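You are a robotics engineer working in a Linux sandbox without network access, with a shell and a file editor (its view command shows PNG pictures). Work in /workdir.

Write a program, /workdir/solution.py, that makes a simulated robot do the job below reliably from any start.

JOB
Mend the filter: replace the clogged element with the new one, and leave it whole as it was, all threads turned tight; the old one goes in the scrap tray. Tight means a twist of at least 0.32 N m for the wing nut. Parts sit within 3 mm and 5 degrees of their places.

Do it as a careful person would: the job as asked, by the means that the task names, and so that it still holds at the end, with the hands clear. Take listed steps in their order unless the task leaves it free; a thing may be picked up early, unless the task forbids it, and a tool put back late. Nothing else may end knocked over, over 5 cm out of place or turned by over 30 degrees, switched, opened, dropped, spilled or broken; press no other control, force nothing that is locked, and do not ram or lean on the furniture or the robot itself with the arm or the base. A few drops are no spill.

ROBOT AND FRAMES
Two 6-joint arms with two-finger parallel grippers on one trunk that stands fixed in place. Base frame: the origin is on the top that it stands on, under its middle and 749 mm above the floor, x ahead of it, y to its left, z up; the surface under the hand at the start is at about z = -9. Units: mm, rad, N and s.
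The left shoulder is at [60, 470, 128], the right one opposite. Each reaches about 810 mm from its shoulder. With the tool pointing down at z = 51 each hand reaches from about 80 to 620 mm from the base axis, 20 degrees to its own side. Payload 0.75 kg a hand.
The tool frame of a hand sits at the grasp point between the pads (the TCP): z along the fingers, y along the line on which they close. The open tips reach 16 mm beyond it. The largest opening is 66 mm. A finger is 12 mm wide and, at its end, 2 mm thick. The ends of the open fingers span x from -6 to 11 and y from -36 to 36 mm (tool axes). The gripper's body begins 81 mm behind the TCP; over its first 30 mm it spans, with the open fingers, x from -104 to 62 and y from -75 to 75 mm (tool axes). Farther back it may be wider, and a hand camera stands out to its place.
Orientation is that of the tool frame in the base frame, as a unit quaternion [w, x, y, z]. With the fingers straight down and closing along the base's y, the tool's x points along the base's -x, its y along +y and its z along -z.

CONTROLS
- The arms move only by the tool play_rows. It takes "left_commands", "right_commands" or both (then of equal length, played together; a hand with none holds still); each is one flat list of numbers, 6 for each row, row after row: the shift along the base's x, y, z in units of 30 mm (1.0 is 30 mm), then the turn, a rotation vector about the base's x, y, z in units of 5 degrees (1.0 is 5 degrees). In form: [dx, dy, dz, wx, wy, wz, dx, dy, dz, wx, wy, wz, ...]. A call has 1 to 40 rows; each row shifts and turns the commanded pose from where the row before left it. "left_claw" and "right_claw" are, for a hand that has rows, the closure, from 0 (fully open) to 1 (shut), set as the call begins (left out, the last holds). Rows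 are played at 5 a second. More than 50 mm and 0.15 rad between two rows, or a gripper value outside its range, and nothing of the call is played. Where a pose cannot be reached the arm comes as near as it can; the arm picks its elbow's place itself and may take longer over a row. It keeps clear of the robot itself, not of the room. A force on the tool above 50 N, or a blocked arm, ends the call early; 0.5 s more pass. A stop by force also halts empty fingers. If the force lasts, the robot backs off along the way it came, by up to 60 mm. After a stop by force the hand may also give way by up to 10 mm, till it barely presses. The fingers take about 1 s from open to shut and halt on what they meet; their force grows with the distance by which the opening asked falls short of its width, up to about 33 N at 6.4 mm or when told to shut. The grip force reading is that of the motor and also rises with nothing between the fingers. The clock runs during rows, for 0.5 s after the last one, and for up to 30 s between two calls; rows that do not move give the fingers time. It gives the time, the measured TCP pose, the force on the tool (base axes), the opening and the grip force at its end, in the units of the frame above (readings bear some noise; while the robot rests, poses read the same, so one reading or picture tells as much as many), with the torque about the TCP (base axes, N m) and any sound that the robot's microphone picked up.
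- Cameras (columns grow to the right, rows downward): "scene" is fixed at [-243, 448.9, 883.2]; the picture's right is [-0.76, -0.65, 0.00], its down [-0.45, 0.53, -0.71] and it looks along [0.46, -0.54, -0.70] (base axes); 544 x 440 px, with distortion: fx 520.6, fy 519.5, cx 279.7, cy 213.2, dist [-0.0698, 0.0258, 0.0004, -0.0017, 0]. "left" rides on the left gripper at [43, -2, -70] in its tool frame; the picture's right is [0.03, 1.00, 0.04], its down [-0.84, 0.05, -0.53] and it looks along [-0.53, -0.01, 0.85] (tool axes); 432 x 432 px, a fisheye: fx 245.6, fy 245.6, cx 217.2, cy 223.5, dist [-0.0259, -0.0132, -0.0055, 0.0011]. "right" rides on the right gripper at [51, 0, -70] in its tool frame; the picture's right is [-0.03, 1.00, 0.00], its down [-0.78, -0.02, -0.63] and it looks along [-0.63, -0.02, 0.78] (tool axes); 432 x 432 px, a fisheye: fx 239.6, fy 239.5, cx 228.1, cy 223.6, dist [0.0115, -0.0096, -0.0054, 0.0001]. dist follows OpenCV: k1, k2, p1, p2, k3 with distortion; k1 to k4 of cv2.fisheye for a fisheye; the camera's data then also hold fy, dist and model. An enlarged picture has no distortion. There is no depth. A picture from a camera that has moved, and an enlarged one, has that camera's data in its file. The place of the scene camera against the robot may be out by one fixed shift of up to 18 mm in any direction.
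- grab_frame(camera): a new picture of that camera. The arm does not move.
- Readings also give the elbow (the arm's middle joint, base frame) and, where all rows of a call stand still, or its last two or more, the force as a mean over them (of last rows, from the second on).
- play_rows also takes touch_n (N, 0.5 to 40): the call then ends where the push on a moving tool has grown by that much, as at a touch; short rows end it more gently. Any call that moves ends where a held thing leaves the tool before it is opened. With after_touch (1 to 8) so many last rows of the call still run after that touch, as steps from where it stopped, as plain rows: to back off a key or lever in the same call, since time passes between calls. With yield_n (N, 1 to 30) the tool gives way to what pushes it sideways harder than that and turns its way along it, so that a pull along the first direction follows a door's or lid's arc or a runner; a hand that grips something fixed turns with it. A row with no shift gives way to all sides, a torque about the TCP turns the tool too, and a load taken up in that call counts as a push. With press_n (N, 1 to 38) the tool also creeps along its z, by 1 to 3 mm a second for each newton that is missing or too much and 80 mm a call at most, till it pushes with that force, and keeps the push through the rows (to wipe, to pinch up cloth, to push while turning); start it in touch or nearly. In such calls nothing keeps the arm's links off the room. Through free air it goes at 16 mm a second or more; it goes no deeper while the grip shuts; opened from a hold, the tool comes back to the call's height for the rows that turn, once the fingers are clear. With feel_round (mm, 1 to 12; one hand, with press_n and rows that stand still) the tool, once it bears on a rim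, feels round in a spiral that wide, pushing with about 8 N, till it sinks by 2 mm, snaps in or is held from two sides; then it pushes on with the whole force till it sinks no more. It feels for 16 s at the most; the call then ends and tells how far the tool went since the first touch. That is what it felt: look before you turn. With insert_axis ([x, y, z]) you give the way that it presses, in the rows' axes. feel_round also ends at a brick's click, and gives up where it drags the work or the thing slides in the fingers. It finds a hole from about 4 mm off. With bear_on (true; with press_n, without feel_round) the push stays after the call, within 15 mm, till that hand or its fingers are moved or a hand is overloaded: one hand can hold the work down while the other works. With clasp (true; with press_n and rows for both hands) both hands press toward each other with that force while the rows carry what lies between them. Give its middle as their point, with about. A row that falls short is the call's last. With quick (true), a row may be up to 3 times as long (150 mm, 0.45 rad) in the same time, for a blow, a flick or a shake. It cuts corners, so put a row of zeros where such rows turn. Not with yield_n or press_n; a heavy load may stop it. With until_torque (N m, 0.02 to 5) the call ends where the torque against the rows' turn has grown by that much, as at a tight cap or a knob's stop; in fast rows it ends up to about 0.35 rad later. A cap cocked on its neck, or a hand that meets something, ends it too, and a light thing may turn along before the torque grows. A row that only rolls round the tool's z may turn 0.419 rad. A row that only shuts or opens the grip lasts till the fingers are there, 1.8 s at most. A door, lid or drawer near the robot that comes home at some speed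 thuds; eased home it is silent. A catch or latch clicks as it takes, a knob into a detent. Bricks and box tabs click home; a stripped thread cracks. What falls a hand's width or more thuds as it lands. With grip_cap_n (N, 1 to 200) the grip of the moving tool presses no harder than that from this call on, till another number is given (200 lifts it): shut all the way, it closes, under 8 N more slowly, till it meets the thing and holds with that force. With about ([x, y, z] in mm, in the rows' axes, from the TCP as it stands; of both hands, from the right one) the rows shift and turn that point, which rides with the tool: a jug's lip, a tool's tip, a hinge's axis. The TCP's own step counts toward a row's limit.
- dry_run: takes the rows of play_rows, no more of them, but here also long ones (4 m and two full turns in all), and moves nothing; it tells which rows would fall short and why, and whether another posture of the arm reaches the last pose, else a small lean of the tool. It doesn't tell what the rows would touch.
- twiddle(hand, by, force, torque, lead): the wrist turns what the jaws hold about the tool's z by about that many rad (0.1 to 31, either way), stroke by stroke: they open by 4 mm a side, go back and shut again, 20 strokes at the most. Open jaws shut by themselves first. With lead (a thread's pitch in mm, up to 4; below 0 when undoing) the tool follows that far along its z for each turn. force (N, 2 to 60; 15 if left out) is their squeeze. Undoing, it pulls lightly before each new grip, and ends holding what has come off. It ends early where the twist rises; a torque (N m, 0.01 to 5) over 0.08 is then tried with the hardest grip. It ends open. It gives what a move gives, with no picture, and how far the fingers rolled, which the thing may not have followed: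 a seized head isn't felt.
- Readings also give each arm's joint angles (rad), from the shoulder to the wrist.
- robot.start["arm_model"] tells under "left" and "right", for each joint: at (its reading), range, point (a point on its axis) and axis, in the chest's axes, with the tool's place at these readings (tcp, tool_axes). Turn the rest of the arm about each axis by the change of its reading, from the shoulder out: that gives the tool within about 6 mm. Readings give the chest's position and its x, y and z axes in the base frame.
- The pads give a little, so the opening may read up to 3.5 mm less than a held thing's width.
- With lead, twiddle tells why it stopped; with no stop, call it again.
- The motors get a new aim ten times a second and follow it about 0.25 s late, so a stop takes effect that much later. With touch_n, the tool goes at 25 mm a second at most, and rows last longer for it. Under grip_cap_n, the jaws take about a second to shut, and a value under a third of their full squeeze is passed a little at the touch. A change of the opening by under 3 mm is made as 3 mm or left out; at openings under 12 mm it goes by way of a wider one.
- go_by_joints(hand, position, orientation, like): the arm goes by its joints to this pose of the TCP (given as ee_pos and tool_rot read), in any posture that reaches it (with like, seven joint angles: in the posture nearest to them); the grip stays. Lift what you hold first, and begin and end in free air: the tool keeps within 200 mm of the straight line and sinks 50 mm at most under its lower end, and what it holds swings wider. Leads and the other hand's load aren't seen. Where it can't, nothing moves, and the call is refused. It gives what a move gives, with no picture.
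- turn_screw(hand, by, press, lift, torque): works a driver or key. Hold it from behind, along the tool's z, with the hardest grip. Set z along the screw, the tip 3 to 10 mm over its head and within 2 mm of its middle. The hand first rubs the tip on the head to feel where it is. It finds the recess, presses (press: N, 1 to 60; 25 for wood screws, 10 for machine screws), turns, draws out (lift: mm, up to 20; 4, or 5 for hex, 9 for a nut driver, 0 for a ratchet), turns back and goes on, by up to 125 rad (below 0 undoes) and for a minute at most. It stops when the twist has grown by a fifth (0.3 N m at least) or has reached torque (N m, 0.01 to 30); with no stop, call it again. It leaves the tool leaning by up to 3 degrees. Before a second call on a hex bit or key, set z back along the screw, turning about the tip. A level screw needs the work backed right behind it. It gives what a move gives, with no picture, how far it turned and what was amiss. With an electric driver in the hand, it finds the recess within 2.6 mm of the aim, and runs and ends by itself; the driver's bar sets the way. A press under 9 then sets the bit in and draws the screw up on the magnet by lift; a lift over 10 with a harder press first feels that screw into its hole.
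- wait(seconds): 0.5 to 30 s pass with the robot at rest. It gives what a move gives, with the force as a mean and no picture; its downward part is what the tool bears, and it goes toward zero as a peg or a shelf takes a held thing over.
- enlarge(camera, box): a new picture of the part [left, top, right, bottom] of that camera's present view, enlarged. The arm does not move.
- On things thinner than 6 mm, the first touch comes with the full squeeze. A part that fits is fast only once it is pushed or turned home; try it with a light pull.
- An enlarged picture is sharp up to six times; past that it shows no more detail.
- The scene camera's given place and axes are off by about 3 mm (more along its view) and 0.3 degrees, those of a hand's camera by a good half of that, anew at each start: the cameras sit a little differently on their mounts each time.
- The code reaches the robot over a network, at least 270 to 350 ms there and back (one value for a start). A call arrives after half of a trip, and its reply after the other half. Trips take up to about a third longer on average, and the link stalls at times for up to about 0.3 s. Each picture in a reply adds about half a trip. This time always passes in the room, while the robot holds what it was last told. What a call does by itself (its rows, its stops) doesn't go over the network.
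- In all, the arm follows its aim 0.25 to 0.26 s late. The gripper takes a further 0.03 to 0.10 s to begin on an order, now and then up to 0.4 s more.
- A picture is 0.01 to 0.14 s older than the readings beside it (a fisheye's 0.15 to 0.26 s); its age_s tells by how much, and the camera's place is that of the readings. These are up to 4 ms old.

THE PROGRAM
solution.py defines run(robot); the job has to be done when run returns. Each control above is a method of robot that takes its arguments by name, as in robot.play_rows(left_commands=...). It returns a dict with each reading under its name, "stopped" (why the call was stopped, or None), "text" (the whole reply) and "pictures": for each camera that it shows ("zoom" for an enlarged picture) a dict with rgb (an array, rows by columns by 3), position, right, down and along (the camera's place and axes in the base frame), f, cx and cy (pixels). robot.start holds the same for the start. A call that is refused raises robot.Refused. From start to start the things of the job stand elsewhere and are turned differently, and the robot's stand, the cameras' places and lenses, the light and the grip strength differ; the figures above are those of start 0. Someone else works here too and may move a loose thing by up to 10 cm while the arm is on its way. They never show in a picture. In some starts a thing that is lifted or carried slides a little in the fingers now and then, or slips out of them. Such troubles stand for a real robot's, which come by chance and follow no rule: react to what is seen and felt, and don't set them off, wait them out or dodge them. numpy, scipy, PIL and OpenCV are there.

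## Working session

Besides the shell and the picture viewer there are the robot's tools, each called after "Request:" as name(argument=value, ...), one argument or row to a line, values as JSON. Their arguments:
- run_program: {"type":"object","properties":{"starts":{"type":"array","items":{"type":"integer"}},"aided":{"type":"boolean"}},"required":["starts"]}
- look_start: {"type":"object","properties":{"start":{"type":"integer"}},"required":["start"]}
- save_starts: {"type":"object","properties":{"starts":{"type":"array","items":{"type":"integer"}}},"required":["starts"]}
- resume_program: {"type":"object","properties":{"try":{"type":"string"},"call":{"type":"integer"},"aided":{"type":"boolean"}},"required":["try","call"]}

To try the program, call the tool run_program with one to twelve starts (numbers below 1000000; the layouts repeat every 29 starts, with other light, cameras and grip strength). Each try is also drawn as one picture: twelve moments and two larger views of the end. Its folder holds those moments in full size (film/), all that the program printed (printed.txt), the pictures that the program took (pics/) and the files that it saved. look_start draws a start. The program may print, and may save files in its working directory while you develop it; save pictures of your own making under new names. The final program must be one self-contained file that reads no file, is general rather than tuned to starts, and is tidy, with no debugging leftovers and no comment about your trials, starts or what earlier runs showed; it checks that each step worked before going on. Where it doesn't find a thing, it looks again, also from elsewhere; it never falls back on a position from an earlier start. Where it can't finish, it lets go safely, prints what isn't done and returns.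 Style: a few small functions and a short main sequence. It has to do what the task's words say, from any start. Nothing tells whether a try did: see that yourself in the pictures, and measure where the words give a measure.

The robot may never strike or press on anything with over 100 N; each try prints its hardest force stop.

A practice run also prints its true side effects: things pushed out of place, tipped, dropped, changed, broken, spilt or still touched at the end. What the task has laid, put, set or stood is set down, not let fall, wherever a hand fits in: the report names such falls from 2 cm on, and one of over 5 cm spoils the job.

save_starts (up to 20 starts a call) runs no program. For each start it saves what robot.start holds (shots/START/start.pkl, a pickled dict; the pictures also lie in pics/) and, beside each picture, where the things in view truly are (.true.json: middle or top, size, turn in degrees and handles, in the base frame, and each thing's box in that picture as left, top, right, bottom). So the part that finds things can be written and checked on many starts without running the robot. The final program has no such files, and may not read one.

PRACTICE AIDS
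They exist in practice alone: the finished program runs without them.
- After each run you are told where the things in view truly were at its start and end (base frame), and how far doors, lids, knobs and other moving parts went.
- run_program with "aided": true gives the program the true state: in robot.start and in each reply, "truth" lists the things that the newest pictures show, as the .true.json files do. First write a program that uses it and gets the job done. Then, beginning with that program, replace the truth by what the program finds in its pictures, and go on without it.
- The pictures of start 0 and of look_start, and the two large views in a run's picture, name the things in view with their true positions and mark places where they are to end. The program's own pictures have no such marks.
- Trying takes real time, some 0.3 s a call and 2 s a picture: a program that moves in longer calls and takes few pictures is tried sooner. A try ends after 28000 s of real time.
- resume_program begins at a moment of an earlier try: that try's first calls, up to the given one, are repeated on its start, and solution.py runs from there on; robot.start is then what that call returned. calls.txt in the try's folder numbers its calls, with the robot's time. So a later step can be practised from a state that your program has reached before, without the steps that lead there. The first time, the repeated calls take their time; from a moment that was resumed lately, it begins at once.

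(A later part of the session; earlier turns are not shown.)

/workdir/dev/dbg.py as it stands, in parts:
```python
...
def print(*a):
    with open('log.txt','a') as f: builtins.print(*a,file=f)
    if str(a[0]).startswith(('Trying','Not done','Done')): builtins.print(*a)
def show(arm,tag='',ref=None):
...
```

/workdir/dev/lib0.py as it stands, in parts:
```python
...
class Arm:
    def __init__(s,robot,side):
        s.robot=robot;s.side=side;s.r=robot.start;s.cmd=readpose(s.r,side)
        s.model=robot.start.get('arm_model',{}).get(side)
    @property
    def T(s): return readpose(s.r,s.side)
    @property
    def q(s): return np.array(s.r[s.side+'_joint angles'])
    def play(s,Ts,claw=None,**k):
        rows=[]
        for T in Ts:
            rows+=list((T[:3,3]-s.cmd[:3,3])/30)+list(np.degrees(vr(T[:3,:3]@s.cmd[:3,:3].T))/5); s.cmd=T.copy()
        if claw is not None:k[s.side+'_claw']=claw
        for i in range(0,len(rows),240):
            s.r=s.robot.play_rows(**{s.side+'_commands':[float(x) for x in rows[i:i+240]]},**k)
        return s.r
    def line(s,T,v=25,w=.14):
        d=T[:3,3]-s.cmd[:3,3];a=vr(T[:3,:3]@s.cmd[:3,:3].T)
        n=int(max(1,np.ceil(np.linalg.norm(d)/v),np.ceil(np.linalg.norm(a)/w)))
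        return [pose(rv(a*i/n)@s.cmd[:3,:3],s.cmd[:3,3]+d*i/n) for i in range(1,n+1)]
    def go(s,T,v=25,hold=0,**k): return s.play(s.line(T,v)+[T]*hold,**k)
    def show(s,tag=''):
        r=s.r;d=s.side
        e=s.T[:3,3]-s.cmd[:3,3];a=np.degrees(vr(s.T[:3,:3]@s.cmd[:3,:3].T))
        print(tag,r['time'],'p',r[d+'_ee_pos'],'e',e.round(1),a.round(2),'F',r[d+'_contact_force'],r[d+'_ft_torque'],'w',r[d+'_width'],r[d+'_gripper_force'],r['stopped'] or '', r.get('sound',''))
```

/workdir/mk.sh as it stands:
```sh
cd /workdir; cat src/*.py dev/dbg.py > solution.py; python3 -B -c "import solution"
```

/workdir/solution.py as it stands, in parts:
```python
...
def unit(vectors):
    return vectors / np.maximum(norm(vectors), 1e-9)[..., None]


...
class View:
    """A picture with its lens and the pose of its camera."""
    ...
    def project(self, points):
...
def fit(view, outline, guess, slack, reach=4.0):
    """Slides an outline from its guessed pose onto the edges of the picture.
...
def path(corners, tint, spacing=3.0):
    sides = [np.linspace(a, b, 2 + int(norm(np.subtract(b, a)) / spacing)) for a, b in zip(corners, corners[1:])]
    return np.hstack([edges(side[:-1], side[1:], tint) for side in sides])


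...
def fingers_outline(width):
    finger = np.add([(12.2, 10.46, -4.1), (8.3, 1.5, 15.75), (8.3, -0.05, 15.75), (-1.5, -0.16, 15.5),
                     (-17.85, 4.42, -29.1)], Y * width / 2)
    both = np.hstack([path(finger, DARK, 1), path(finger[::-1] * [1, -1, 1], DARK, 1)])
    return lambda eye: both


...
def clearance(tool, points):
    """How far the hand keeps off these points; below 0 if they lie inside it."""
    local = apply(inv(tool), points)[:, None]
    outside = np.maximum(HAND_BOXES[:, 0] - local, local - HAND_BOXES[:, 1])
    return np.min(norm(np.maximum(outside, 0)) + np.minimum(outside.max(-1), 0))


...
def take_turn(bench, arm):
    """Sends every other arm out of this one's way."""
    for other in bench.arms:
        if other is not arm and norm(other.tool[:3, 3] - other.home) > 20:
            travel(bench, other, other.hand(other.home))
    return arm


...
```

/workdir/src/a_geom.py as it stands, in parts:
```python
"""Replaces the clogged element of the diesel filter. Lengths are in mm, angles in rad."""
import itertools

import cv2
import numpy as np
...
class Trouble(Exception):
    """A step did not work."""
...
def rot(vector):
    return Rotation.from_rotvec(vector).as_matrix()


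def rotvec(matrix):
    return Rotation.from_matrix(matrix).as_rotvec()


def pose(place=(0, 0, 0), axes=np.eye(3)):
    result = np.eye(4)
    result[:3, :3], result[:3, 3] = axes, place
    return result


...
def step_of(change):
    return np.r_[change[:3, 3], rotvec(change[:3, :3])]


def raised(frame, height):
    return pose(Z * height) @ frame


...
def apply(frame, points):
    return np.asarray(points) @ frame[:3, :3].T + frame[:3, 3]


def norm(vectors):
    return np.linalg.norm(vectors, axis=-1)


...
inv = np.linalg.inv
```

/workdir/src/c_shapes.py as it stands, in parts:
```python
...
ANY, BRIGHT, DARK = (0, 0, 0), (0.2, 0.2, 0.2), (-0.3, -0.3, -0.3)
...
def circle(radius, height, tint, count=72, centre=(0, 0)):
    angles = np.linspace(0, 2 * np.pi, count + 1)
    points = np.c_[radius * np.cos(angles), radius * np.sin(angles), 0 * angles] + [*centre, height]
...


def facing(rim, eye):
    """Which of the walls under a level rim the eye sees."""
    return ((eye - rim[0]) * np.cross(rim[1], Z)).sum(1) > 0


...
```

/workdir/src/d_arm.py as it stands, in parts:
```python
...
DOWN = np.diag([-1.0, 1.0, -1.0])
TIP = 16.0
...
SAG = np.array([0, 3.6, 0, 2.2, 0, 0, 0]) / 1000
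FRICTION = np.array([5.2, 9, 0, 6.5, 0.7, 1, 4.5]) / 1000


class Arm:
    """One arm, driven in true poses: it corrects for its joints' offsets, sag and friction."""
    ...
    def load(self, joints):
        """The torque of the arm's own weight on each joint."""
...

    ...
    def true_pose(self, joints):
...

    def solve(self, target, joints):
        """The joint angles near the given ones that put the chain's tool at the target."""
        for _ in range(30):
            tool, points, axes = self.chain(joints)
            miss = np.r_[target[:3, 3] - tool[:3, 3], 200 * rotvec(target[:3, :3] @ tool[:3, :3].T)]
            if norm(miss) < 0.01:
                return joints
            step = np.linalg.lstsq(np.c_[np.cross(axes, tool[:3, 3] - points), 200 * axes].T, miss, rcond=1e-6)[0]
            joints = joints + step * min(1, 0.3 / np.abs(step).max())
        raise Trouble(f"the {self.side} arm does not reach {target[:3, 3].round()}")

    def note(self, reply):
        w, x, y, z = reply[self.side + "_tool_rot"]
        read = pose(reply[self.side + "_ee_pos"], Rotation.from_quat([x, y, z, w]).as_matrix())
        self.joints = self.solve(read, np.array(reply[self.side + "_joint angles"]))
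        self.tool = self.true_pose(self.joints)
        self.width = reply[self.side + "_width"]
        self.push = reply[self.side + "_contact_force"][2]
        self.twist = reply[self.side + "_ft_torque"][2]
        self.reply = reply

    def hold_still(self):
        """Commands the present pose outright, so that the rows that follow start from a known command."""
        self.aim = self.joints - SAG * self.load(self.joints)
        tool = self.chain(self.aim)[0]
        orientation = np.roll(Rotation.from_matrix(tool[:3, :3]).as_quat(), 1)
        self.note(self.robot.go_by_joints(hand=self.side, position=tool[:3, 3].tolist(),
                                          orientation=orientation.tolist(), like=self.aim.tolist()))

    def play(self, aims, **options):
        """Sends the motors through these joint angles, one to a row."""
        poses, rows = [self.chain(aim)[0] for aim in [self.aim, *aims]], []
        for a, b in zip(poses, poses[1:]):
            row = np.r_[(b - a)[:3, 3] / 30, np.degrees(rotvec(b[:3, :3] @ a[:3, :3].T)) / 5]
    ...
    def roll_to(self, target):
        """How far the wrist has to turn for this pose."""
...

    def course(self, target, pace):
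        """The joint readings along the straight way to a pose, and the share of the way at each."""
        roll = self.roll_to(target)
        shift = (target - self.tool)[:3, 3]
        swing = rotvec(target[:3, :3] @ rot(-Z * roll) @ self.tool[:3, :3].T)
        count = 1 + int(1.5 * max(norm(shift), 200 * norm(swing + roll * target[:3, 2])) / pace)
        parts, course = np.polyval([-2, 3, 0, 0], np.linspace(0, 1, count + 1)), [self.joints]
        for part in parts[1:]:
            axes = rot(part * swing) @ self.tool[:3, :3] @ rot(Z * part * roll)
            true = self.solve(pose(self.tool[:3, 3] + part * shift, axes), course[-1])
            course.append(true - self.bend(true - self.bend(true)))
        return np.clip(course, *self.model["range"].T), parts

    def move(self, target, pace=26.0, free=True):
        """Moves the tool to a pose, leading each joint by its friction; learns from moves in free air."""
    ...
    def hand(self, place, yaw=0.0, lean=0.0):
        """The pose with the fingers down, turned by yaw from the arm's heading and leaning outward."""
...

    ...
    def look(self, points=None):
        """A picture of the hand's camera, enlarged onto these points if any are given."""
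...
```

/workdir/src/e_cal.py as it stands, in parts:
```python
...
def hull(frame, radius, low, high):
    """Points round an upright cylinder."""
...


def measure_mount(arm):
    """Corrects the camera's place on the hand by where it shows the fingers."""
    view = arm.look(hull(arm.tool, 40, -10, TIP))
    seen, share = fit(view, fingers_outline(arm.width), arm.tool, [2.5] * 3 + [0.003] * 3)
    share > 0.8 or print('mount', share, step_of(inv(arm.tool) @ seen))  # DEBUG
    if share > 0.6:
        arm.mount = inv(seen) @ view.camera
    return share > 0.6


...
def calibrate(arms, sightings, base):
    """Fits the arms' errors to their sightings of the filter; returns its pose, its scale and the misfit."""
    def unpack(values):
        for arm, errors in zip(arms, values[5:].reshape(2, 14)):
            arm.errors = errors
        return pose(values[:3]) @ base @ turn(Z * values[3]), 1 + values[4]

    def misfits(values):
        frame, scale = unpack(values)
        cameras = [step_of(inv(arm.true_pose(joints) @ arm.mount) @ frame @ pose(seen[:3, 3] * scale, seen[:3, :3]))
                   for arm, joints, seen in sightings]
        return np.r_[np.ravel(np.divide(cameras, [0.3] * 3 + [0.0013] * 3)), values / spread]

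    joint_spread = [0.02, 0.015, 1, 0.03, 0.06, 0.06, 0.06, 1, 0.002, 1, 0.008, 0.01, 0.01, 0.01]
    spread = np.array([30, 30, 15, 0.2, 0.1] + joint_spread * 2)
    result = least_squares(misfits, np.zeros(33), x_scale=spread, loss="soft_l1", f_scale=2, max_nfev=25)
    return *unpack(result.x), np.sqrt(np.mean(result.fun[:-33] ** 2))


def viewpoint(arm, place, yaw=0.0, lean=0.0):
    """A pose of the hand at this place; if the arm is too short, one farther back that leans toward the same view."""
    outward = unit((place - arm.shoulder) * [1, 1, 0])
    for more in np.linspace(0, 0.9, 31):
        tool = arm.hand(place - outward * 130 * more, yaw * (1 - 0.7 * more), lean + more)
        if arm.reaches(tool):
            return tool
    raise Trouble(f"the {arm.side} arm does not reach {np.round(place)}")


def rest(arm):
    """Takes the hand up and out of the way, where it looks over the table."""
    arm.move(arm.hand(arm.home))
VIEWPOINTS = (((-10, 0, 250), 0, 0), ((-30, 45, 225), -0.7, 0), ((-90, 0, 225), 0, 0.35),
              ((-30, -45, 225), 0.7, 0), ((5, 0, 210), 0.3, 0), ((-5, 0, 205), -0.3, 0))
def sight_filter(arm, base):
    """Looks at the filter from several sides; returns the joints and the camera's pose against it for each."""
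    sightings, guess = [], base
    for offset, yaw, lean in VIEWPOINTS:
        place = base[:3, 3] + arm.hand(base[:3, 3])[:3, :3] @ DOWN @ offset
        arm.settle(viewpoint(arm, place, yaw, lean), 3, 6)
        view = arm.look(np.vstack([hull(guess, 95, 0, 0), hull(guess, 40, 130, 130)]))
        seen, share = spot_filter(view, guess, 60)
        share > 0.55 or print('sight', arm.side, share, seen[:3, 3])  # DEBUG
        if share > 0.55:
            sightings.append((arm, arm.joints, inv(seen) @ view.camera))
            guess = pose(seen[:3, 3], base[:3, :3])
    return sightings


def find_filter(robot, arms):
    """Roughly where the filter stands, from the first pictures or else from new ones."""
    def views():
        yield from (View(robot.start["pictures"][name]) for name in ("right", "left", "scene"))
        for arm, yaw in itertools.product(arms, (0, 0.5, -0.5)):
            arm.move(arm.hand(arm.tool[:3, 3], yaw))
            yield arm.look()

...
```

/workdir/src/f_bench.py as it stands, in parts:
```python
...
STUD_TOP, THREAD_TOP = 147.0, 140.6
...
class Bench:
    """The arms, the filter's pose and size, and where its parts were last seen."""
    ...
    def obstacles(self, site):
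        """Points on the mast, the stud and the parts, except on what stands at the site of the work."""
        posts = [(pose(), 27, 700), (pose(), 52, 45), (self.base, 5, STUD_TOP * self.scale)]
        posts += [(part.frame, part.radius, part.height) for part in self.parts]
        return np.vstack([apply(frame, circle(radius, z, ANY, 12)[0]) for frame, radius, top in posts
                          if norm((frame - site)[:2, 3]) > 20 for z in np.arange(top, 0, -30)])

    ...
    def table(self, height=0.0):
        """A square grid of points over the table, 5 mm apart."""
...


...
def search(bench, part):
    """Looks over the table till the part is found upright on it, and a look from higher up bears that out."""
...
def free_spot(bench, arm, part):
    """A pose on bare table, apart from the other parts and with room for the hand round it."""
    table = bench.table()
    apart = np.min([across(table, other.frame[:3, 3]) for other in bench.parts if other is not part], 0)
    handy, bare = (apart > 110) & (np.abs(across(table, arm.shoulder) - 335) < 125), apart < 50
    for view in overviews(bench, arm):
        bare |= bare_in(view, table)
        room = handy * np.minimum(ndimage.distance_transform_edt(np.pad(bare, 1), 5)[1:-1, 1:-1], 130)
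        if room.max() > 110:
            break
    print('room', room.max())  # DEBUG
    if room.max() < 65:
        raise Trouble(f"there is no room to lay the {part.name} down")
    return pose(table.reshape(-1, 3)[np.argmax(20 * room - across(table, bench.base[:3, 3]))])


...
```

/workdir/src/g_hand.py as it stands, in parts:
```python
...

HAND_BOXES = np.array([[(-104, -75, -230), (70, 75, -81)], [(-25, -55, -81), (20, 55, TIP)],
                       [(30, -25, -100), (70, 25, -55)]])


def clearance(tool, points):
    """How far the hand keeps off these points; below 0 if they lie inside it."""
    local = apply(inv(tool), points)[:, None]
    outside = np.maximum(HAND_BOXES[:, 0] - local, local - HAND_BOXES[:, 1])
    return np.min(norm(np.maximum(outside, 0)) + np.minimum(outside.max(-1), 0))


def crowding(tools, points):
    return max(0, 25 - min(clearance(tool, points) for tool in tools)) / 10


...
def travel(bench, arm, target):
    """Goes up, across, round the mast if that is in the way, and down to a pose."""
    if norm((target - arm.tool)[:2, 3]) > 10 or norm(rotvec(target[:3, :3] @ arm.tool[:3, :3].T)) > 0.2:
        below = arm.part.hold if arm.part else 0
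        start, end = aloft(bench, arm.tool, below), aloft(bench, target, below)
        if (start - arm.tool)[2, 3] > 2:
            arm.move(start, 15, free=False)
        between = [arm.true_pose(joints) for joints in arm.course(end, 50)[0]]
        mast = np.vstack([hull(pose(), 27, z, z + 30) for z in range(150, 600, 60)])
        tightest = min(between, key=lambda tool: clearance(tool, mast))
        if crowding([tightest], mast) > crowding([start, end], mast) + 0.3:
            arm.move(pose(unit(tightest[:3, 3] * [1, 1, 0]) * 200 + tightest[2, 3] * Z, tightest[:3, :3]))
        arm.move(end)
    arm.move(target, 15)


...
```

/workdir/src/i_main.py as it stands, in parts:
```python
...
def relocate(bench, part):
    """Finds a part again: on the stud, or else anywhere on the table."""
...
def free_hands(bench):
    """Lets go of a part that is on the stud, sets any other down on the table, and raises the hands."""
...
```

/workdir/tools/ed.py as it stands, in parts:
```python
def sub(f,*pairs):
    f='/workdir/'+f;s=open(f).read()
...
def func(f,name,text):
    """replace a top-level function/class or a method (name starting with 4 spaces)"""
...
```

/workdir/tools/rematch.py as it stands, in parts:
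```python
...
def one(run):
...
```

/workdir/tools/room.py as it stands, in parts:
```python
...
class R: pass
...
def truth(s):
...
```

View /workdir/v/m.png

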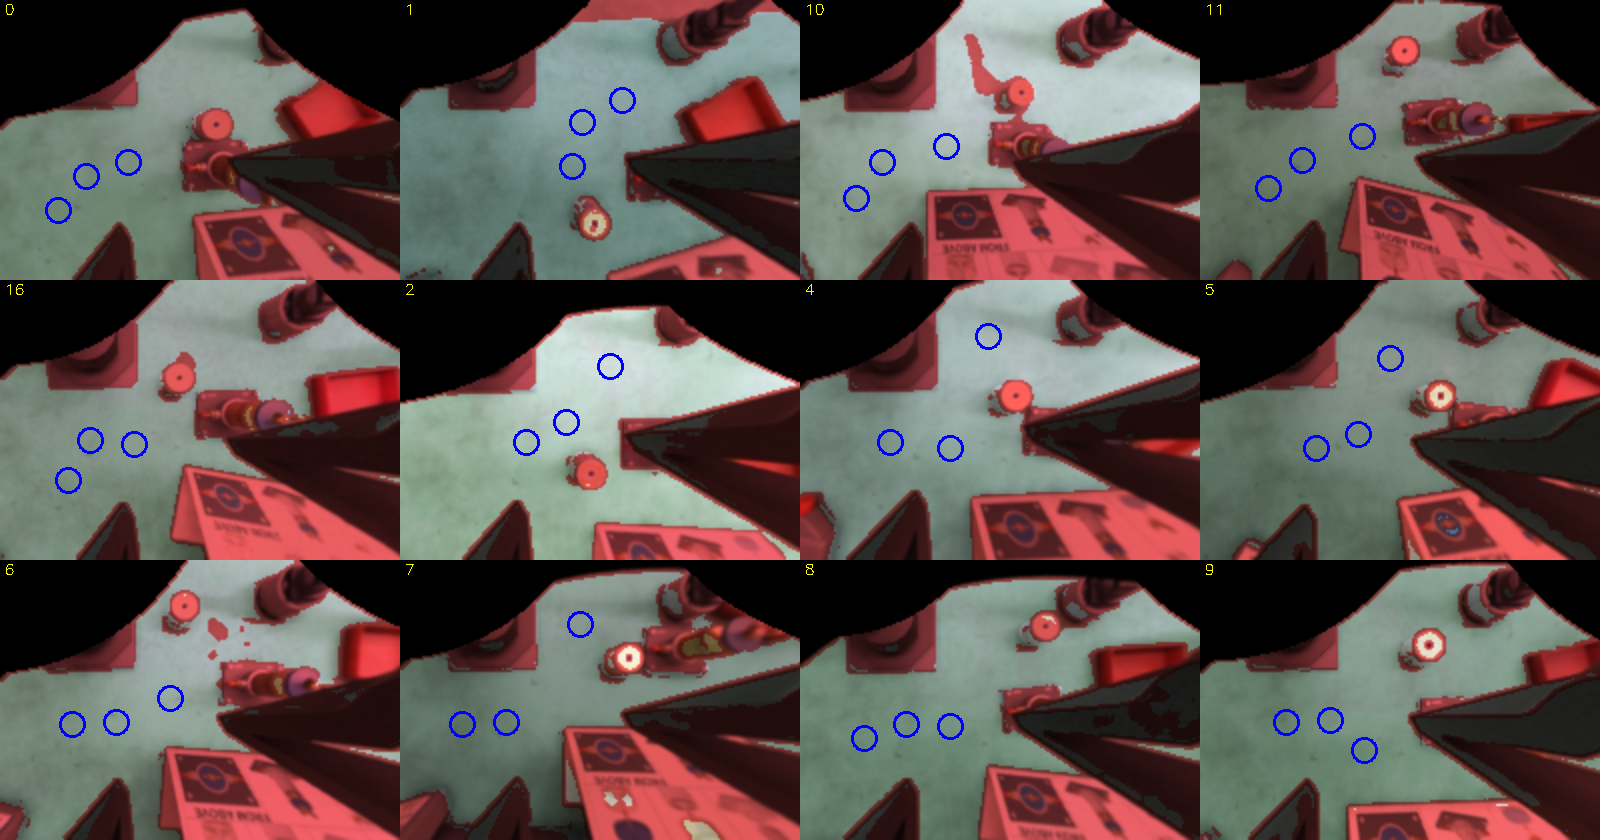

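```bash
cd /workdir && cat > /tmp/e4.py <<'E'
import sys;sys.path.insert(0,'/workdir/tools')
from ed import *
sub('src/f_bench.py','[1:-1, 1:-1], 130)','[1:-1, 1:-1], 120)','room.max() > 110','room.max() > 105')
sub('src/d_arm.py','''        self.tool = self.true_pose(self.joints)
''','','''    def solve(self, target, joints):''','''    @property
    def tool(self):
        return self.true_pose(self.joints)

    def solve(self, target, joints):''',
'''        self.note(self.robot.go_by_joints(hand=self.side, position=tool[:3, 3].tolist(),
                                          orientation=orientation.tolist(), like=self.aim.tolist()))
''','''        try:
            self.note(self.robot.go_by_joints(hand=self.side, position=tool[:3, 3].tolist(),
                                              orientation=orientation.tolist(), like=self.aim.tolist()))
        except self.robot.Refused:
            print('REFUSED')  # DEBUG
            self.aim = self.joints
''',
'''        roll = self.roll_to(target)
        shift = (target - self.tool)[:3, 3]
        swing = rotvec(target[:3, :3] @ rot(-Z * roll) @ self.tool[:3, :3].T)
''','''        start, roll = self.tool, self.roll_to(target)
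        shift, swing = (target - start)[:3, 3], rotvec(target[:3, :3] @ rot(-Z * roll) @ start[:3, :3].T)
''','''rot(part * swing) @ self.tool[:3, :3] @''','''rot(part * swing) @ start[:3, :3] @''','pose(self.tool[:3, 3] + part','pose(start[:3, 3] + part')
func('src/e_cal.py','rest','')
func('src/e_cal.py','measure_mount','''
def rest(arm, yaw=0.0):
    """Takes the hand up and out of the way, where it looks over the table."""
    arm.move(arm.hand(arm.home, yaw))


def measure_mount(arm):
    """Corrects the camera's place on the hand by where it shows the fingers."""
    for yaw in (0, 0.6, -0.6):
        rest(arm, yaw)
        view = arm.look(hull(arm.tool, 40, -10, TIP))
        seen, share = fit(view, fingers_outline(arm.width), arm.tool, [2.5] * 3 + [0.003] * 3)
        share > 0.8 or print('mount', share, step_of(inv(arm.tool) @ seen))  # DEBUG
        if share > 0.6:
            arm.mount = inv(seen) @ view.camera
            return
    raise Trouble(f"the {arm.side} camera does not show the fingers")
''')
sub('src/e_cal.py','np.sqrt(np.mean(result.fun[:-33] ** 2))','np.percentile(np.abs(result.fun), 85)',
'''            guess = pose(seen[:3, 3], base[:3, :3])
    return sightings''','''            guess = pose(seen[:3, 3], base[:3, :3])
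    arm.move(raised(arm.tool, 10))
    rest(arm)
    return sightings''','arm.move(arm.hand(arm.tool[:3, 3], yaw))','rest(arm, yaw)')
func('src/e_cal.py','survey','''
def survey(robot):
    """Calibrates both arms; returns them, the filter's pose and its size against the nominal one."""
    arms = [Arm(robot, side) for side in ("left", "right")]
    for arm in arms:
        measure_mount(arm)
    base = find_filter(robot, arms)
    for allowed in (2, 3, 5):
        left, right = (sight_filter(arm, base) for arm in arms)
        base, scale, misfit = calibrate(arms, left + right, base)
        print('cal', base[:3, 3], '%.2f %.2f' % (58 * scale, misfit), len(left), len(right))  # DEBUG
        if misfit < allowed and min(len(left), len(right)) >= 3:
            return arms, base, scale
    raise Trouble("the filter could not be measured")
''')
func('src/i_main.py','persist','''
def persist(bench, part, step):
    """Does a step; after a mishap it frees the hands, finds the part again and starts the step over."""
    for attempt in range(7):
        try:
            if attempt:
                free_hands(bench)
                relocate(bench, part)
            return step(bench, part)
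        except Trouble as trouble:
            print(f"Mishap: {trouble}")
    raise Trouble(f"the {part.name} could not be handled")
''')
func('src/i_main.py','run','''
STEPS = (("find the new element", "new", search),
         ("take off the wing nut", "nut", partial(shift, destination=aside)),
         ("take off the cover", "cover", partial(shift, destination=aside)),
         ("take off the sight ring", "ring", partial(shift, destination=aside)),
         ("put the old element in the tray", "old", partial(shift, destination=in_tray)),
         ("fit the new element", "new", partial(shift, destination=on_seat)),
         ("refit the sight ring", "ring", partial(shift, destination=on_seat)),
         ("refit the cover", "cover", partial(shift, destination=on_seat)),
         ("screw the wing nut on tight", "nut", tighten))


def run(robot):
    to_do = list(STEPS)
    try:
        bench = Bench(*survey(robot))
        try:
            for _, part, step in STEPS:
                persist(bench, getattr(bench, part), step)
                to_do.pop(0)
        finally:
            free_hands(bench)
            take_turn(bench, None)
    except (Trouble, robot.Refused) as trouble:
        print(f"Stopped: {trouble}")
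    print("Not done: " + "; ".join(step[0] for step in to_do) if to_do else "Done")
''')
sub('src/a_geom.py','import itertools\n','import itertools\nfrom functools import partial\n')
sub('dev/dbg.py',"('Trying','Not done','Done')","('Mishap','Stopped','Not done','Done')")
E
python3 /tmp/e4.py; cat > dev/probe.py <<'E'
_persist=persist
def persist(bench,part,step):
    _persist(bench,part,step)
    if part is bench.old:
        for p in (bench.nut,bench.cover,bench.ring):
            was=p.frame
            try: search(bench,p);print('PROBE',p.name,(p.frame-was)[:3,3],was[:3,3])
            except Trouble as t: print('PROBE fail',p.name,was[:3,3])
            if norm((p.frame-was)[:3,3])>12: p.frame=was
E
sh mk.sh; cat dev/probe.py >> solution.py; cd tools; cat > vp.py <<'E'
from room import *
mast=np.vstack([hull(pose(),27,z,z+30) for z in range(0,700,60)])
for s in range(29):
    rb=R();rb.start=pickle.load(open(f'/workdir/shots/{s}/start.pkl','rb'));T=truth(s);base=pose([*T['filter cover']['centre'][:2],T['new element']['foot_top_z'][0]]);out=[]
    top=np.vstack([hull(base,24,150,170),hull(base,32,100,140)])
    for c in('left','right'):
        a=Arm(rb,c);r=[]
        for offset,yaw,lean in VIEWPOINTS:
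            t=viewpoint(a,base[:3,3]+a.hand(base[:3,3])[:3,:3]@DOWN@offset,yaw,lean);v=View(rb.start['pictures'][c]);v.camera=t@a.mount
            px=v.project(apply(base,[(0,0,0),(0,0,130)]));r.append([np.arccos(-t[2,2]-1e-9),clearance(t,mast),clearance(t,top),px[0,1],px[1,1]])
        r=np.array(r);out.append('lean %.2f mast %3.0f top %3.0f rows %3.0f..%3.0f'%(r[:,0].max(),r[:,1].min(),r[:,2].min(),r[:,3].min(),r[:,4].max()))
    print(s,base[:2,3],*out,sep=' | ')
E
python3 vp.py
```

```text
0 | [ 311. -165.] | lean 0.51 mast  55 top  35 rows  78..198 | lean 0.35 mast 175 top  19 rows 100..193
1 | [333. -55.] | lean 0.35 mast 107 top  20 rows  72..168 | lean 0.35 mast 161 top  19 rows 120..207
2 | [302. -66.] | lean 0.35 mast  88 top  20 rows  78..179 | lean 0.35 mast 130 top  19 rows  93..176
3 | [ 210. -156.] | lean 0.42 mast   1 top  27 rows  52..163 | lean 0.35 mast 122 top  19 rows 114..198
4 | [274. -62.] | lean 0.35 mast  68 top  19 rows  97..187 | lean 0.35 mast 102 top  19 rows 124..206
5 | [262.   0.] | lean 0.35 mast  85 top  19 rows 111..201 | lean 0.35 mast  85 top  19 rows 112..201
6 | [214. -70.] | lean 0.35 mast  33 top  18 rows  92..183 | lean 0.35 mast  60 top  19 rows 104..193
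7 | [126. -19.] | lean 0.35 mast -33 top  19 rows  95..186 | lean 0.35 mast -16 top  19 rows 121..206
8 | [ 264. -121.] | lean 0.36 mast  36 top  23 rows 108..203 | lean 0.35 mast 118 top  19 rows 119..203
9 | [295. -73.] | lean 0.35 mast  83 top  20 rows  99..190 | lean 0.35 mast 124 top  19 rows 101..189
10 | [ 257. -152.] | lean 0.45 mast  29 top  28 rows  87..196 | lean 0.35 mast 132 top  19 rows 127..215
11 | [ 207. -120.] | lean 0.35 mast   8 top  22 rows  96..189 | lean 0.35 mast  94 top  19 rows 123..211
12 | [ 277. -138.] | lean 0.42 mast  39 top  26 rows  63..170 | lean 0.35 mast 136 top  19 rows 126..212
13 | [277. -43.] | lean 0.35 mast  82 top  18 rows 118..212 | lean 0.35 mast 101 top  19 rows 133..219
14 | [189.  35.] | lean 0.35 mast  26 top  19 rows 111..193 | lean 0.35 mast  20 top  19 rows 107..199
15 | [223. -97.] | lean 0.35 mast  26 top  20 rows 105..202 | lean 0.35 mast  82 top  19 rows 122..206
16 | [ 235. -138.] | lean 0.39 mast  10 top  25 rows  81..190 | lean 0.35 mast 115 top  19 rows 122..209
17 | [210. -57.] | lean 0.35 mast  42 top  18 rows  97..185 | lean 0.35 mast  50 top  19 rows 110..197
18 | [299. -42.] | lean 0.35 mast  96 top  18 rows 103..192 | lean 0.35 mast 124 top  19 rows 115..206
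19 | [247. -91.] | lean 0.35 mast  45 top  20 rows  71..171 | lean 0.35 mast  92 top  19 rows 142..223
20 | [ 285. -118.] | lean 0.36 mast  53 top  25 rows 103..201 | lean 0.35 mast 133 top  19 rows 101..191
21 | [ 227. -140.] | lean 0.39 mast   5 top  25 rows  98..195 | lean 0.35 mast 114 top  19 rows 103..189
22 | [251.  -5.] | lean 0.35 mast  74 top  19 rows 102..195 | lean 0.35 mast  73 top  19 rows 113..203
23 | [299.  35.] | lean 0.35 mast 124 top  19 rows 101..187 | lean 0.35 mast 103 top  18 rows  92..186
24 | [265.  16.] | lean 0.35 mast  88 top  19 rows  94..187 | lean 0.35 mast  91 top  19 rows 101..198
25 | [ 225. -166.] | lean 0.45 mast   8 top  28 rows 101..212 | lean 0.35 mast 133 top  19 rows 102..191
26 | [175.  -5.] | lean 0.35 mast  -1 top  19 rows 113..199 | lean 0.35 mast   3 top  19 rows 130..212
27 | [278.  27.] | lean 0.35 mast 102 top  19 rows 109..197 | lean 0.35 mast  98 top  18 rows 113..207
28 | [317.  29.] | lean 0.35 mast 143 top  19 rows 121..210 | lean 0.35 mast 121 top  18 rows 117..208
```

```bash
cd /workdir && cat > /tmp/e5.py <<'E'
import sys;sys.path.insert(0,'/workdir/tools')
from ed import *
func('src/e_cal.py','hull','')
sub('src/c_shapes.py','def facing(','''def hull(frame, radius, *heights):
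    """Points round an upright cylinder."""
    return apply(frame, np.vstack([circle(radius, height, ANY, 12)[0] for height in heights]))


def facing(''')
box='''HAND_BOXES = np.array([[(-104, -75, -230), (70, 75, -81)], [(-25, -55, -81), (20, 55, TIP)],
                       [(30, -25, -100), (70, 25, -55)]])
'''
clear='''

def clearance(tool, points):
    """How far the hand keeps off these points; below 0 if they lie inside it."""
    local = apply(inv(tool), points)[:, None]
    outside = np.maximum(HAND_BOXES[:, 0] - local, local - HAND_BOXES[:, 1])
    return np.min(norm(np.maximum(outside, 0)) + np.minimum(outside.max(-1), 0))
'''
sub('src/g_hand.py',box+clear+'\n\n','','''        mast = np.vstack([hull(pose(), 27, z, z + 30) for z in range(150, 600, 60)])
''','','clearance(tool, mast)','clearance(tool, MAST)','crowding([tightest], mast) > crowding([start, end], mast)','crowding([tightest], MAST) > crowding([start, end], MAST)')
sub('src/d_arm.py','4.5]) / 1000\n','4.5]) / 1000\n'+box+'MAST = np.vstack([hull(pose(), 52, 15, 45), hull(pose(), 27, *range(70, 700, 30))])\n'+clear)
sub('src/f_bench.py','''        posts = [(pose(), 27, 700), (pose(), 52, 45), (self.base, 5, STUD_TOP * self.scale)]
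        posts += [(part.frame, part.radius, part.height) for part in self.parts]
        return np.vstack([apply(frame, circle(radius, z, ANY, 12)[0]) for frame, radius, top in posts
                          if norm((frame - site)[:2, 3]) > 20 for z in np.arange(top, 0, -30)])''',
'''        posts = [(self.base, 5, STUD_TOP * self.scale)] + [(p.frame, p.radius, p.height) for p in self.parts]
        return np.vstack([MAST] + [hull(frame, radius, *np.arange(top, 0, -30))
                                   for frame, radius, top in posts if norm((frame - site)[:2, 3]) > 20])''')
func('src/e_cal.py','viewpoint','''
def viewpoint(arm, place, yaw=0.0, lean=0.0):
    """A pose of the hand at this place; farther back and leaning if the arm is too short, and clear of the mast."""
    outward = unit((place - arm.shoulder) * [1, 1, 0])
    for ahead in range(0, 100, 5):
        tools = (arm.hand(place + X * ahead - outward * 130 * more, yaw * (1 - 0.7 * more), lean + more)
                 for more in np.linspace(0, 0.9, 31))
        tool = next(filter(arm.reaches, tools), None)
        if tool is not None and clearance(tool, MAST) > 15:
            return tool
    raise Trouble(f"the {arm.side} arm does not reach {np.round(place)}")
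''')
E
python3 /tmp/e5.py; sh mk.sh; cat dev/probe.py >> solution.py; cd tools; python3 vp.py | sed -n '4p;8p;26p;27p'
```

```text
3 | [ 210. -156.] | lean 0.42 mast  17 top  27 rows  52..163 | lean 0.35 mast 122 top  19 rows 114..198
7 | [126. -19.] | lean 0.35 mast  15 top  19 rows  89..185 | lean 0.35 mast  17 top  19 rows 121..206
25 | [ 225. -166.] | lean 0.45 mast  22 top  28 rows 101..212 | lean 0.35 mast 133 top  19 rows 102..191
26 | [175.  -5.] | lean 0.35 mast  19 top  19 rows 113..198 | lean 0.35 mast  17 top  19 rows 130..209
```

Request:
run_program(
  starts=[2,12,13,14,15,17,18,19,20,21,22,23],
)

```text
start 2: the program ran to its end; ended at 1333 s after 607 calls; force stops 0; side effects: none; picture: runs/021_start2/film.png
truly, at the start (base frame, mm): new element middle [353.0, -245.0, 26.0], turned -103.0 degrees; sight ring middle [302.0, -66.0, 107.0], turned -89.0 degrees; filter cover middle [302.0, -66.0, 128.0], turned -89.0 degrees; wing nut middle [302.0, -66.0, 150.0], turned -176.0 degrees; clogged element middle [302.0, -66.0, 63.0], turned -89.0 degrees; scrap tray top [356.0, 195.0, -1.0], turned -75.0 degrees; scrap tray middle [356.0, 195.0, 12.0], turned -75.0 degrees; leaflet middle [610.0, -15.0, 123.0], turned -94.0 degrees
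truly, at the end (base frame, mm): new element middle [353.0, -245.0, 26.0], turned -103.0 degrees; sight ring middle [302.0, -66.0, 107.0], turned -89.0 degrees; filter cover middle [302.0, -66.0, 128.0], turned -89.0 degrees; wing nut middle [149.0, -136.0, 2.0], turned -154.0 degrees; clogged element middle [302.0, -66.0, 63.0], turned -89.0 degrees; scrap tray top [356.0, 195.0, -1.0], turned -75.0 degrees; scrap tray middle [356.0, 195.0, 12.0], turned -75.0 degrees
Mishap: stopped in row 10 (right hand): the held thing left the tool; the commanded pose is now the measured one
Mishap: the wing nut was not found upright
Mishap: the wing nut was not found upright
Mishap: the wing nut was not found upright
Mishap: the wing nut was not found upright
Mishap: the wing nut was not found upright
Mishap: the wing nut was not found upright
Stopped: the wing nut could not be handled
Not done: take off the wing nut; take off the cover; take off the sight ring; put the old element in the tray; fit the new element; refit the sight ring; refit the cover; screw the wing nut on tight

start 12: the program ran to its end; ended at 1402 s after 742 calls; force stops 0; side effects: none; picture: runs/021_start12/film.png
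truly, at the start (base frame, mm): new element middle [311.0, -330.0, 25.0], turned -67.0 degrees; sight ring middle [277.0, -138.0, 108.0], turned -89.0 degrees; filter cover middle [277.0, -138.0, 129.0], turned -89.0 degrees; wing nut middle [277.0, -138.0, 153.0], turned 149.0 degrees; clogged element middle [277.0, -138.0, 63.0], turned -89.0 degrees; scrap tray top [283.0, 131.0, -2.0], turned -98.0 degrees; leaflet middle [501.0, -46.0, 125.0], turned -95.0 degrees; diesel filter box middle [622.0, 398.0, 31.0], turned -60.0 degrees
truly, at the end (base frame, mm): new element middle [276.0, -137.0, 63.0], turned -27.0 degrees; sight ring middle [277.0, -136.0, 108.0], turned -100.0 degrees; filter cover middle [276.0, -136.0, 129.0], turned -89.0 degrees; wing nut middle [277.0, -138.0, 150.0], turned 46.0 degrees; clogged element middle [281.0, 139.0, 29.0], turned -75.0 degrees; scrap tray middle [284.0, 134.0, 11.0], turned -98.0 degrees
Mishap: the new element is not where it was expected
Done

start 13: the program ran to its end; ended at 1494 s after 823 calls; force stops 0; side effects: none; picture: runs/021_start13/film.png
truly, at the start (base frame, mm): new element middle [299.0, -220.0, 29.0], turned 130.0 degrees; sight ring middle [277.0, -43.0, 108.0], turned -88.0 degrees; filter cover middle [277.0, -43.0, 128.0], turned -88.0 degrees; wing nut middle [277.0, -43.0, 149.0], turned 40.0 degrees; clogged element middle [277.0, -43.0, 66.0], turned -88.0 degrees; scrap tray top [316.0, 298.0, 4.0], turned -56.0 degrees; scrap tray middle [316.0, 298.0, 17.0], turned -56.0 degrees; leaflet middle [603.0, -31.0, 133.0], turned -92.0 degrees
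truly, at the end (base frame, mm): new element middle [277.0, -42.0, 66.0], turned 146.0 degrees; sight ring middle [277.0, -43.0, 108.0], turned -89.0 degrees; filter cover middle [277.0, -42.0, 128.0], turned -88.0 degrees; wing nut middle [277.0, -43.0, 148.0], turned -42.0 degrees; clogged element middle [313.0, 297.0, 33.0], turned -56.0 degrees; scrap tray middle [316.0, 298.0, 17.0], turned -56.0 degrees
Done

start 14: the program ran to its end; ended at 1698 s after 872 calls; force stops 0; side effects: none; picture: runs/021_start14/film.png
truly, at the start (base frame, mm): new element middle [244.0, -76.0, 17.0], turned 110.0 degrees; sight ring middle [189.0, 35.0, 90.0], turned -88.0 degrees; filter cover middle [189.0, 35.0, 108.0], turned -88.0 degrees; wing nut middle [189.0, 35.0, 128.0], turned -121.0 degrees; clogged element middle [189.0, 35.0, 51.0], turned -88.0 degrees; scrap tray top [203.0, 288.0, -5.0], turned -91.0 degrees; leaflet middle [464.0, 159.0, 113.0], turned -73.0 degrees; diesel filter box middle [569.0, 554.0, 22.0], turned -51.0 degrees; scrap tray middle [203.0, 288.0, 8.0], turned -91.0 degrees; diesel filter box middle [546.0, 721.0, 22.0], turned -119.0 degrees
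truly, at the end (base frame, mm): new element middle [190.0, 34.0, 51.0], turned 132.0 degrees; sight ring middle [190.0, 34.0, 90.0], turned -89.0 degrees; filter cover middle [189.0, 34.0, 108.0], turned -88.0 degrees; wing nut middle [189.0, 35.0, 126.0], turned -30.0 degrees; clogged element middle [201.0, 287.0, 21.0], turned -68.0 degrees; scrap tray top [203.0, 288.0, -5.0], turned -91.0 degrees; scrap tray middle [203.0, 288.0, 8.0], turned -91.0 degrees; leaflet middle [464.0, 159.0, 113.0], turned -73.0 degrees; test oil bottle middle [533.0, -564.0, 98.0], turned -86.0 degrees
Done

start 15: the program ran to its end; ended at 1728 s after 870 calls; force stops 0; side effects: none; picture: runs/021_start15/film.png
truly, at the start (base frame, mm): new element middle [171.0, -258.0, 22.0], turned -16.0 degrees; sight ring middle [223.0, -97.0, 99.0], turned -87.0 degrees; filter cover middle [223.0, -97.0, 118.0], turned -87.0 degrees; wing nut middle [223.0, -97.0, 137.0], turned -87.0 degrees; clogged element middle [223.0, -97.0, 57.0], turned -87.0 degrees; scrap tray top [101.0, 195.0, -2.0], turned -124.0 degrees; leaflet middle [498.0, -178.0, 125.0], turned -69.0 degrees; diesel filter box middle [579.0, 442.0, 27.0], turned -109.0 degrees; diesel filter box middle [584.0, 588.0, 27.0], turned -86.0 degrees
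truly, at the end (base frame, mm): new element middle [224.0, -97.0, 57.0], turned -11.0 degrees; sight ring middle [223.0, -98.0, 99.0], turned -90.0 degrees; filter cover middle [223.0, -98.0, 118.0], turned -140.0 degrees; wing nut middle [223.0, -97.0, 137.0], turned 107.0 degrees; clogged element middle [100.0, 193.0, 26.0], turned -95.0 degrees; scrap tray top [101.0, 192.0, -2.0], turned -124.0 degrees; leaflet middle [498.0, -178.0, 125.0], turned -69.0 degrees; scrap tray middle [101.0, 192.0, 12.0], turned -124.0 degrees; diesel filter box middle [579.0, 442.0, 27.0], turned -109.0 degrees
Mishap: stopped in row 10 (right hand): the held thing left the tool; the commanded pose is now the measured one
Done

start 17: the program ran to its end; ended at 1515 s after 792 calls; force stops 0; side effects: none; picture: runs/021_start17/film.png
truly, at the start (base frame, mm): new element middle [219.0, -194.0, 18.0], turned -108.0 degrees; sight ring middle [210.0, -57.0, 93.0], turned -96.0 degrees; filter cover middle [210.0, -57.0, 113.0], turned -96.0 degrees; wing nut middle [210.0, -57.0, 133.0], turned -134.0 degrees; clogged element middle [210.0, -57.0, 53.0], turned -96.0 degrees; scrap tray top [175.0, 248.0, -6.0], turned -107.0 degrees; leaflet middle [453.0, 21.0, 121.0], turned -89.0 degrees; scrap tray middle [175.0, 248.0, 7.0], turned -107.0 degrees
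truly, at the end (base frame, mm): new element middle [210.0, -56.0, 53.0], turned -76.0 degrees; sight ring middle [210.0, -57.0, 93.0], turned -97.0 degrees; filter cover middle [209.0, -58.0, 113.0], turned -99.0 degrees; wing nut middle [210.0, -57.0, 131.0], turned 131.0 degrees; clogged element middle [173.0, 251.0, 22.0], turned -85.0 degrees; scrap tray top [175.0, 248.0, -6.0], turned -107.0 degrees; scrap tray middle [175.0, 248.0, 7.0], turned -107.0 degrees
Done

start 18: the program ran to its end; ended at 1727 s after 898 calls; force stops 0; side effects: none; picture: runs/021_start18/film.png
truly, at the start (base frame, mm): new element middle [175.0, -47.0, 22.0], turned 113.0 degrees; sight ring middle [299.0, -42.0, 94.0], turned -86.0 degrees; filter cover middle [299.0, -42.0, 113.0], turned -86.0 degrees; wing nut middle [299.0, -42.0, 131.0], turned -86.0 degrees; clogged element middle [299.0, -42.0, 55.0], turned -86.0 degrees; scrap tray top [233.0, 169.0, -1.0], turned -113.0 degrees; scrap tray middle [233.0, 169.0, 11.0], turned -113.0 degrees; leaflet middle [532.0, -123.0, 122.0], turned -67.0 degrees
truly, at the end (base frame, mm): new element middle [299.0, -41.0, 55.0], turned 99.0 degrees; sight ring middle [298.0, -42.0, 94.0], turned -83.0 degrees; filter cover middle [298.0, -41.0, 113.0], turned -87.0 degrees; wing nut middle [299.0, -42.0, 131.0], turned 167.0 degrees; clogged element middle [236.0, 170.0, 26.0], turned -77.0 degrees; scrap tray top [233.0, 169.0, -1.0], turned -113.0 degrees; scrap tray middle [233.0, 169.0, 11.0], turned -113.0 degrees; leaflet middle [532.0, -123.0, 122.0], turned -67.0 degrees
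Done

start 19: the program ran to its end; ended at 1550 s after 808 calls; force stops 0; side effects: none; picture: runs/021_start19/film.png
truly, at the start (base frame, mm): new element middle [245.0, -329.0, 22.0], turned -55.0 degrees; sight ring middle [247.0, -91.0, 97.0], turned -84.0 degrees; filter cover middle [247.0, -91.0, 117.0], turned -84.0 degrees; wing nut middle [247.0, -91.0, 138.0], turned 127.0 degrees; clogged element middle [247.0, -91.0, 57.0], turned -84.0 degrees; scrap tray top [111.0, 179.0, -3.0], turned -90.0 degrees; leaflet middle [535.0, -169.0, 128.0], turned -99.0 degrees; diesel filter box middle [515.0, 603.0, 28.0], turned -57.0 degrees; diesel filter box middle [583.0, 456.0, 28.0], turned -62.0 degrees
truly, at the end (base frame, mm): new element middle [248.0, -90.0, 57.0], turned -48.0 degrees; sight ring middle [247.0, -90.0, 97.0], turned -85.0 degrees; filter cover middle [248.0, -90.0, 117.0], turned -86.0 degrees; wing nut middle [247.0, -91.0, 135.0], turned 171.0 degrees; clogged element middle [111.0, 179.0, 26.0], turned -92.0 degrees; scrap tray top [112.0, 177.0, -3.0], turned -90.0 degrees; scrap tray middle [112.0, 177.0, 10.0], turned -90.0 degrees; leaflet middle [535.0, -169.0, 128.0], turned -99.0 degrees
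Mishap: the new element is not where it was expected
Done

start 20: the program ran to its end; ended at 1470 s after 757 calls; force stops 0; side effects: none; picture: runs/021_start20/film.png
truly, at the start (base frame, mm): new element middle [197.0, -210.0, 24.0], turned -122.0 degrees; sight ring middle [285.0, -118.0, 102.0], turned -95.0 degrees; filter cover middle [285.0, -118.0, 122.0], turned -95.0 degrees; wing nut middle [285.0, -118.0, 142.0], turned 108.0 degrees; clogged element middle [285.0, -118.0, 60.0], turned -95.0 degrees; scrap tray top [234.0, 207.0, 0.0], turned -99.0 degrees; scrap tray middle [234.0, 207.0, 14.0], turned -99.0 degrees; leaflet middle [534.0, -177.0, 138.0], turned -80.0 degrees
truly, at the end (base frame, mm): new element middle [286.0, -118.0, 60.0], turned -127.0 degrees; sight ring middle [286.0, -118.0, 102.0], turned -95.0 degrees; filter cover middle [286.0, -117.0, 122.0], turned -96.0 degrees; wing nut middle [285.0, -118.0, 141.0], turned 142.0 degrees; clogged element middle [236.0, 203.0, 29.0], turned -83.0 degrees; scrap tray top [234.0, 207.0, 0.0], turned -99.0 degrees; scrap tray middle [234.0, 207.0, 14.0], turned -99.0 degrees; leaflet middle [534.0, -177.0, 138.0], turned -80.0 degrees
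Done

start 21: the program ran to its end; ended at 1453 s after 755 calls; force stops 0; side effects: none; picture: runs/021_start21/film.png
truly, at the start (base frame, mm): new element middle [58.0, -207.0, 30.0], turned 41.0 degrees; sight ring middle [227.0, -140.0, 112.0], turned -94.0 degrees; filter cover middle [227.0, -140.0, 133.0], turned -94.0 degrees; wing nut middle [227.0, -140.0, 153.0], turned -94.0 degrees; clogged element middle [227.0, -140.0, 67.0], turned -94.0 degrees; scrap tray top [272.0, 182.0, 3.0], turned -82.0 degrees; leaflet middle [475.0, -211.0, 128.0], turned -95.0 degrees; scrap tray middle [272.0, 182.0, 18.0], turned -82.0 degrees; diesel filter box middle [614.0, 514.0, 31.0], turned -94.0 degrees
truly, at the end (base frame, mm): new element middle [226.0, -140.0, 67.0], turned 14.0 degrees; sight ring middle [226.0, -139.0, 112.0], turned -94.0 degrees; filter cover middle [227.0, -139.0, 133.0], turned -94.0 degrees; wing nut middle [227.0, -140.0, 153.0], turned -28.0 degrees; clogged element middle [276.0, 178.0, 34.0], turned -72.0 degrees; scrap tray top [272.0, 182.0, 3.0], turned -82.0 degrees; leaflet middle [475.0, -211.0, 128.0], turned -95.0 degrees; scrap tray middle [272.0, 182.0, 18.0], turned -82.0 degrees
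Done

start 22: the program ran to its end; ended at 1623 s after 819 calls; force stops 0; side effects: none; picture: runs/021_start22/film.png
truly, at the start (base frame, mm): new element middle [222.0, -291.0, 22.0], turned -98.0 degrees; sight ring middle [251.0, -5.0, 105.0], turned -88.0 degrees; filter cover middle [251.0, -5.0, 127.0], turned -88.0 degrees; wing nut middle [251.0, -5.0, 148.0], turned -100.0 degrees; clogged element middle [251.0, -5.0, 61.0], turned -88.0 degrees; scrap tray top [317.0, 303.0, -5.0], turned -58.0 degrees; leaflet middle [531.0, -93.0, 129.0], turned -91.0 degrees; scrap tray middle [317.0, 303.0, 8.0], turned -58.0 degrees
truly, at the end (base frame, mm): new element middle [251.0, -5.0, 61.0], turned -78.0 degrees; sight ring middle [250.0, -6.0, 105.0], turned -87.0 degrees; filter cover middle [250.0, -6.0, 127.0], turned -86.0 degrees; wing nut middle [251.0, -5.0, 147.0], turned -86.0 degrees; clogged element middle [313.0, 303.0, 26.0], turned -53.0 degrees; scrap tray top [317.0, 303.0, -5.0], turned -58.0 degrees; scrap tray middle [317.0, 303.0, 8.0], turned -58.0 degrees
Done

start 23: the program ran to its end; ended at 2481 s after 1229 calls; force stops 0; side effects: none; picture: runs/021_start23/film.png
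truly, at the start (base frame, mm): new element middle [262.0, -177.0, 21.0], turned -172.0 degrees; sight ring middle [299.0, 35.0, 94.0], turned -88.0 degrees; filter cover middle [299.0, 35.0, 113.0], turned -88.0 degrees; wing nut middle [299.0, 35.0, 133.0], turned 107.0 degrees; clogged element middle [299.0, 35.0, 55.0], turned -88.0 degrees; scrap tray top [312.0, 255.0, -2.0], turned -92.0 degrees; scrap tray middle [312.0, 255.0, 13.0], turned -92.0 degrees; leaflet middle [580.0, 114.0, 128.0], turned -102.0 degrees
truly, at the end (base frame, mm): new element middle [300.0, 35.0, 55.0], turned -163.0 degrees; sight ring middle [299.0, 36.0, 94.0], turned -90.0 degrees; filter cover middle [299.0, 35.0, 113.0], turned -89.0 degrees; wing nut middle [299.0, 35.0, 131.0], turned -115.0 degrees; clogged element middle [309.0, 254.0, 25.0], turned -68.0 degrees; scrap tray top [312.0, 255.0, -2.0], turned -92.0 degrees; scrap tray middle [312.0, 255.0, 13.0], turned -92.0 degrees
Mishap: the wing nut does not come off
Mishap: the wing nut does not come off
Done
```

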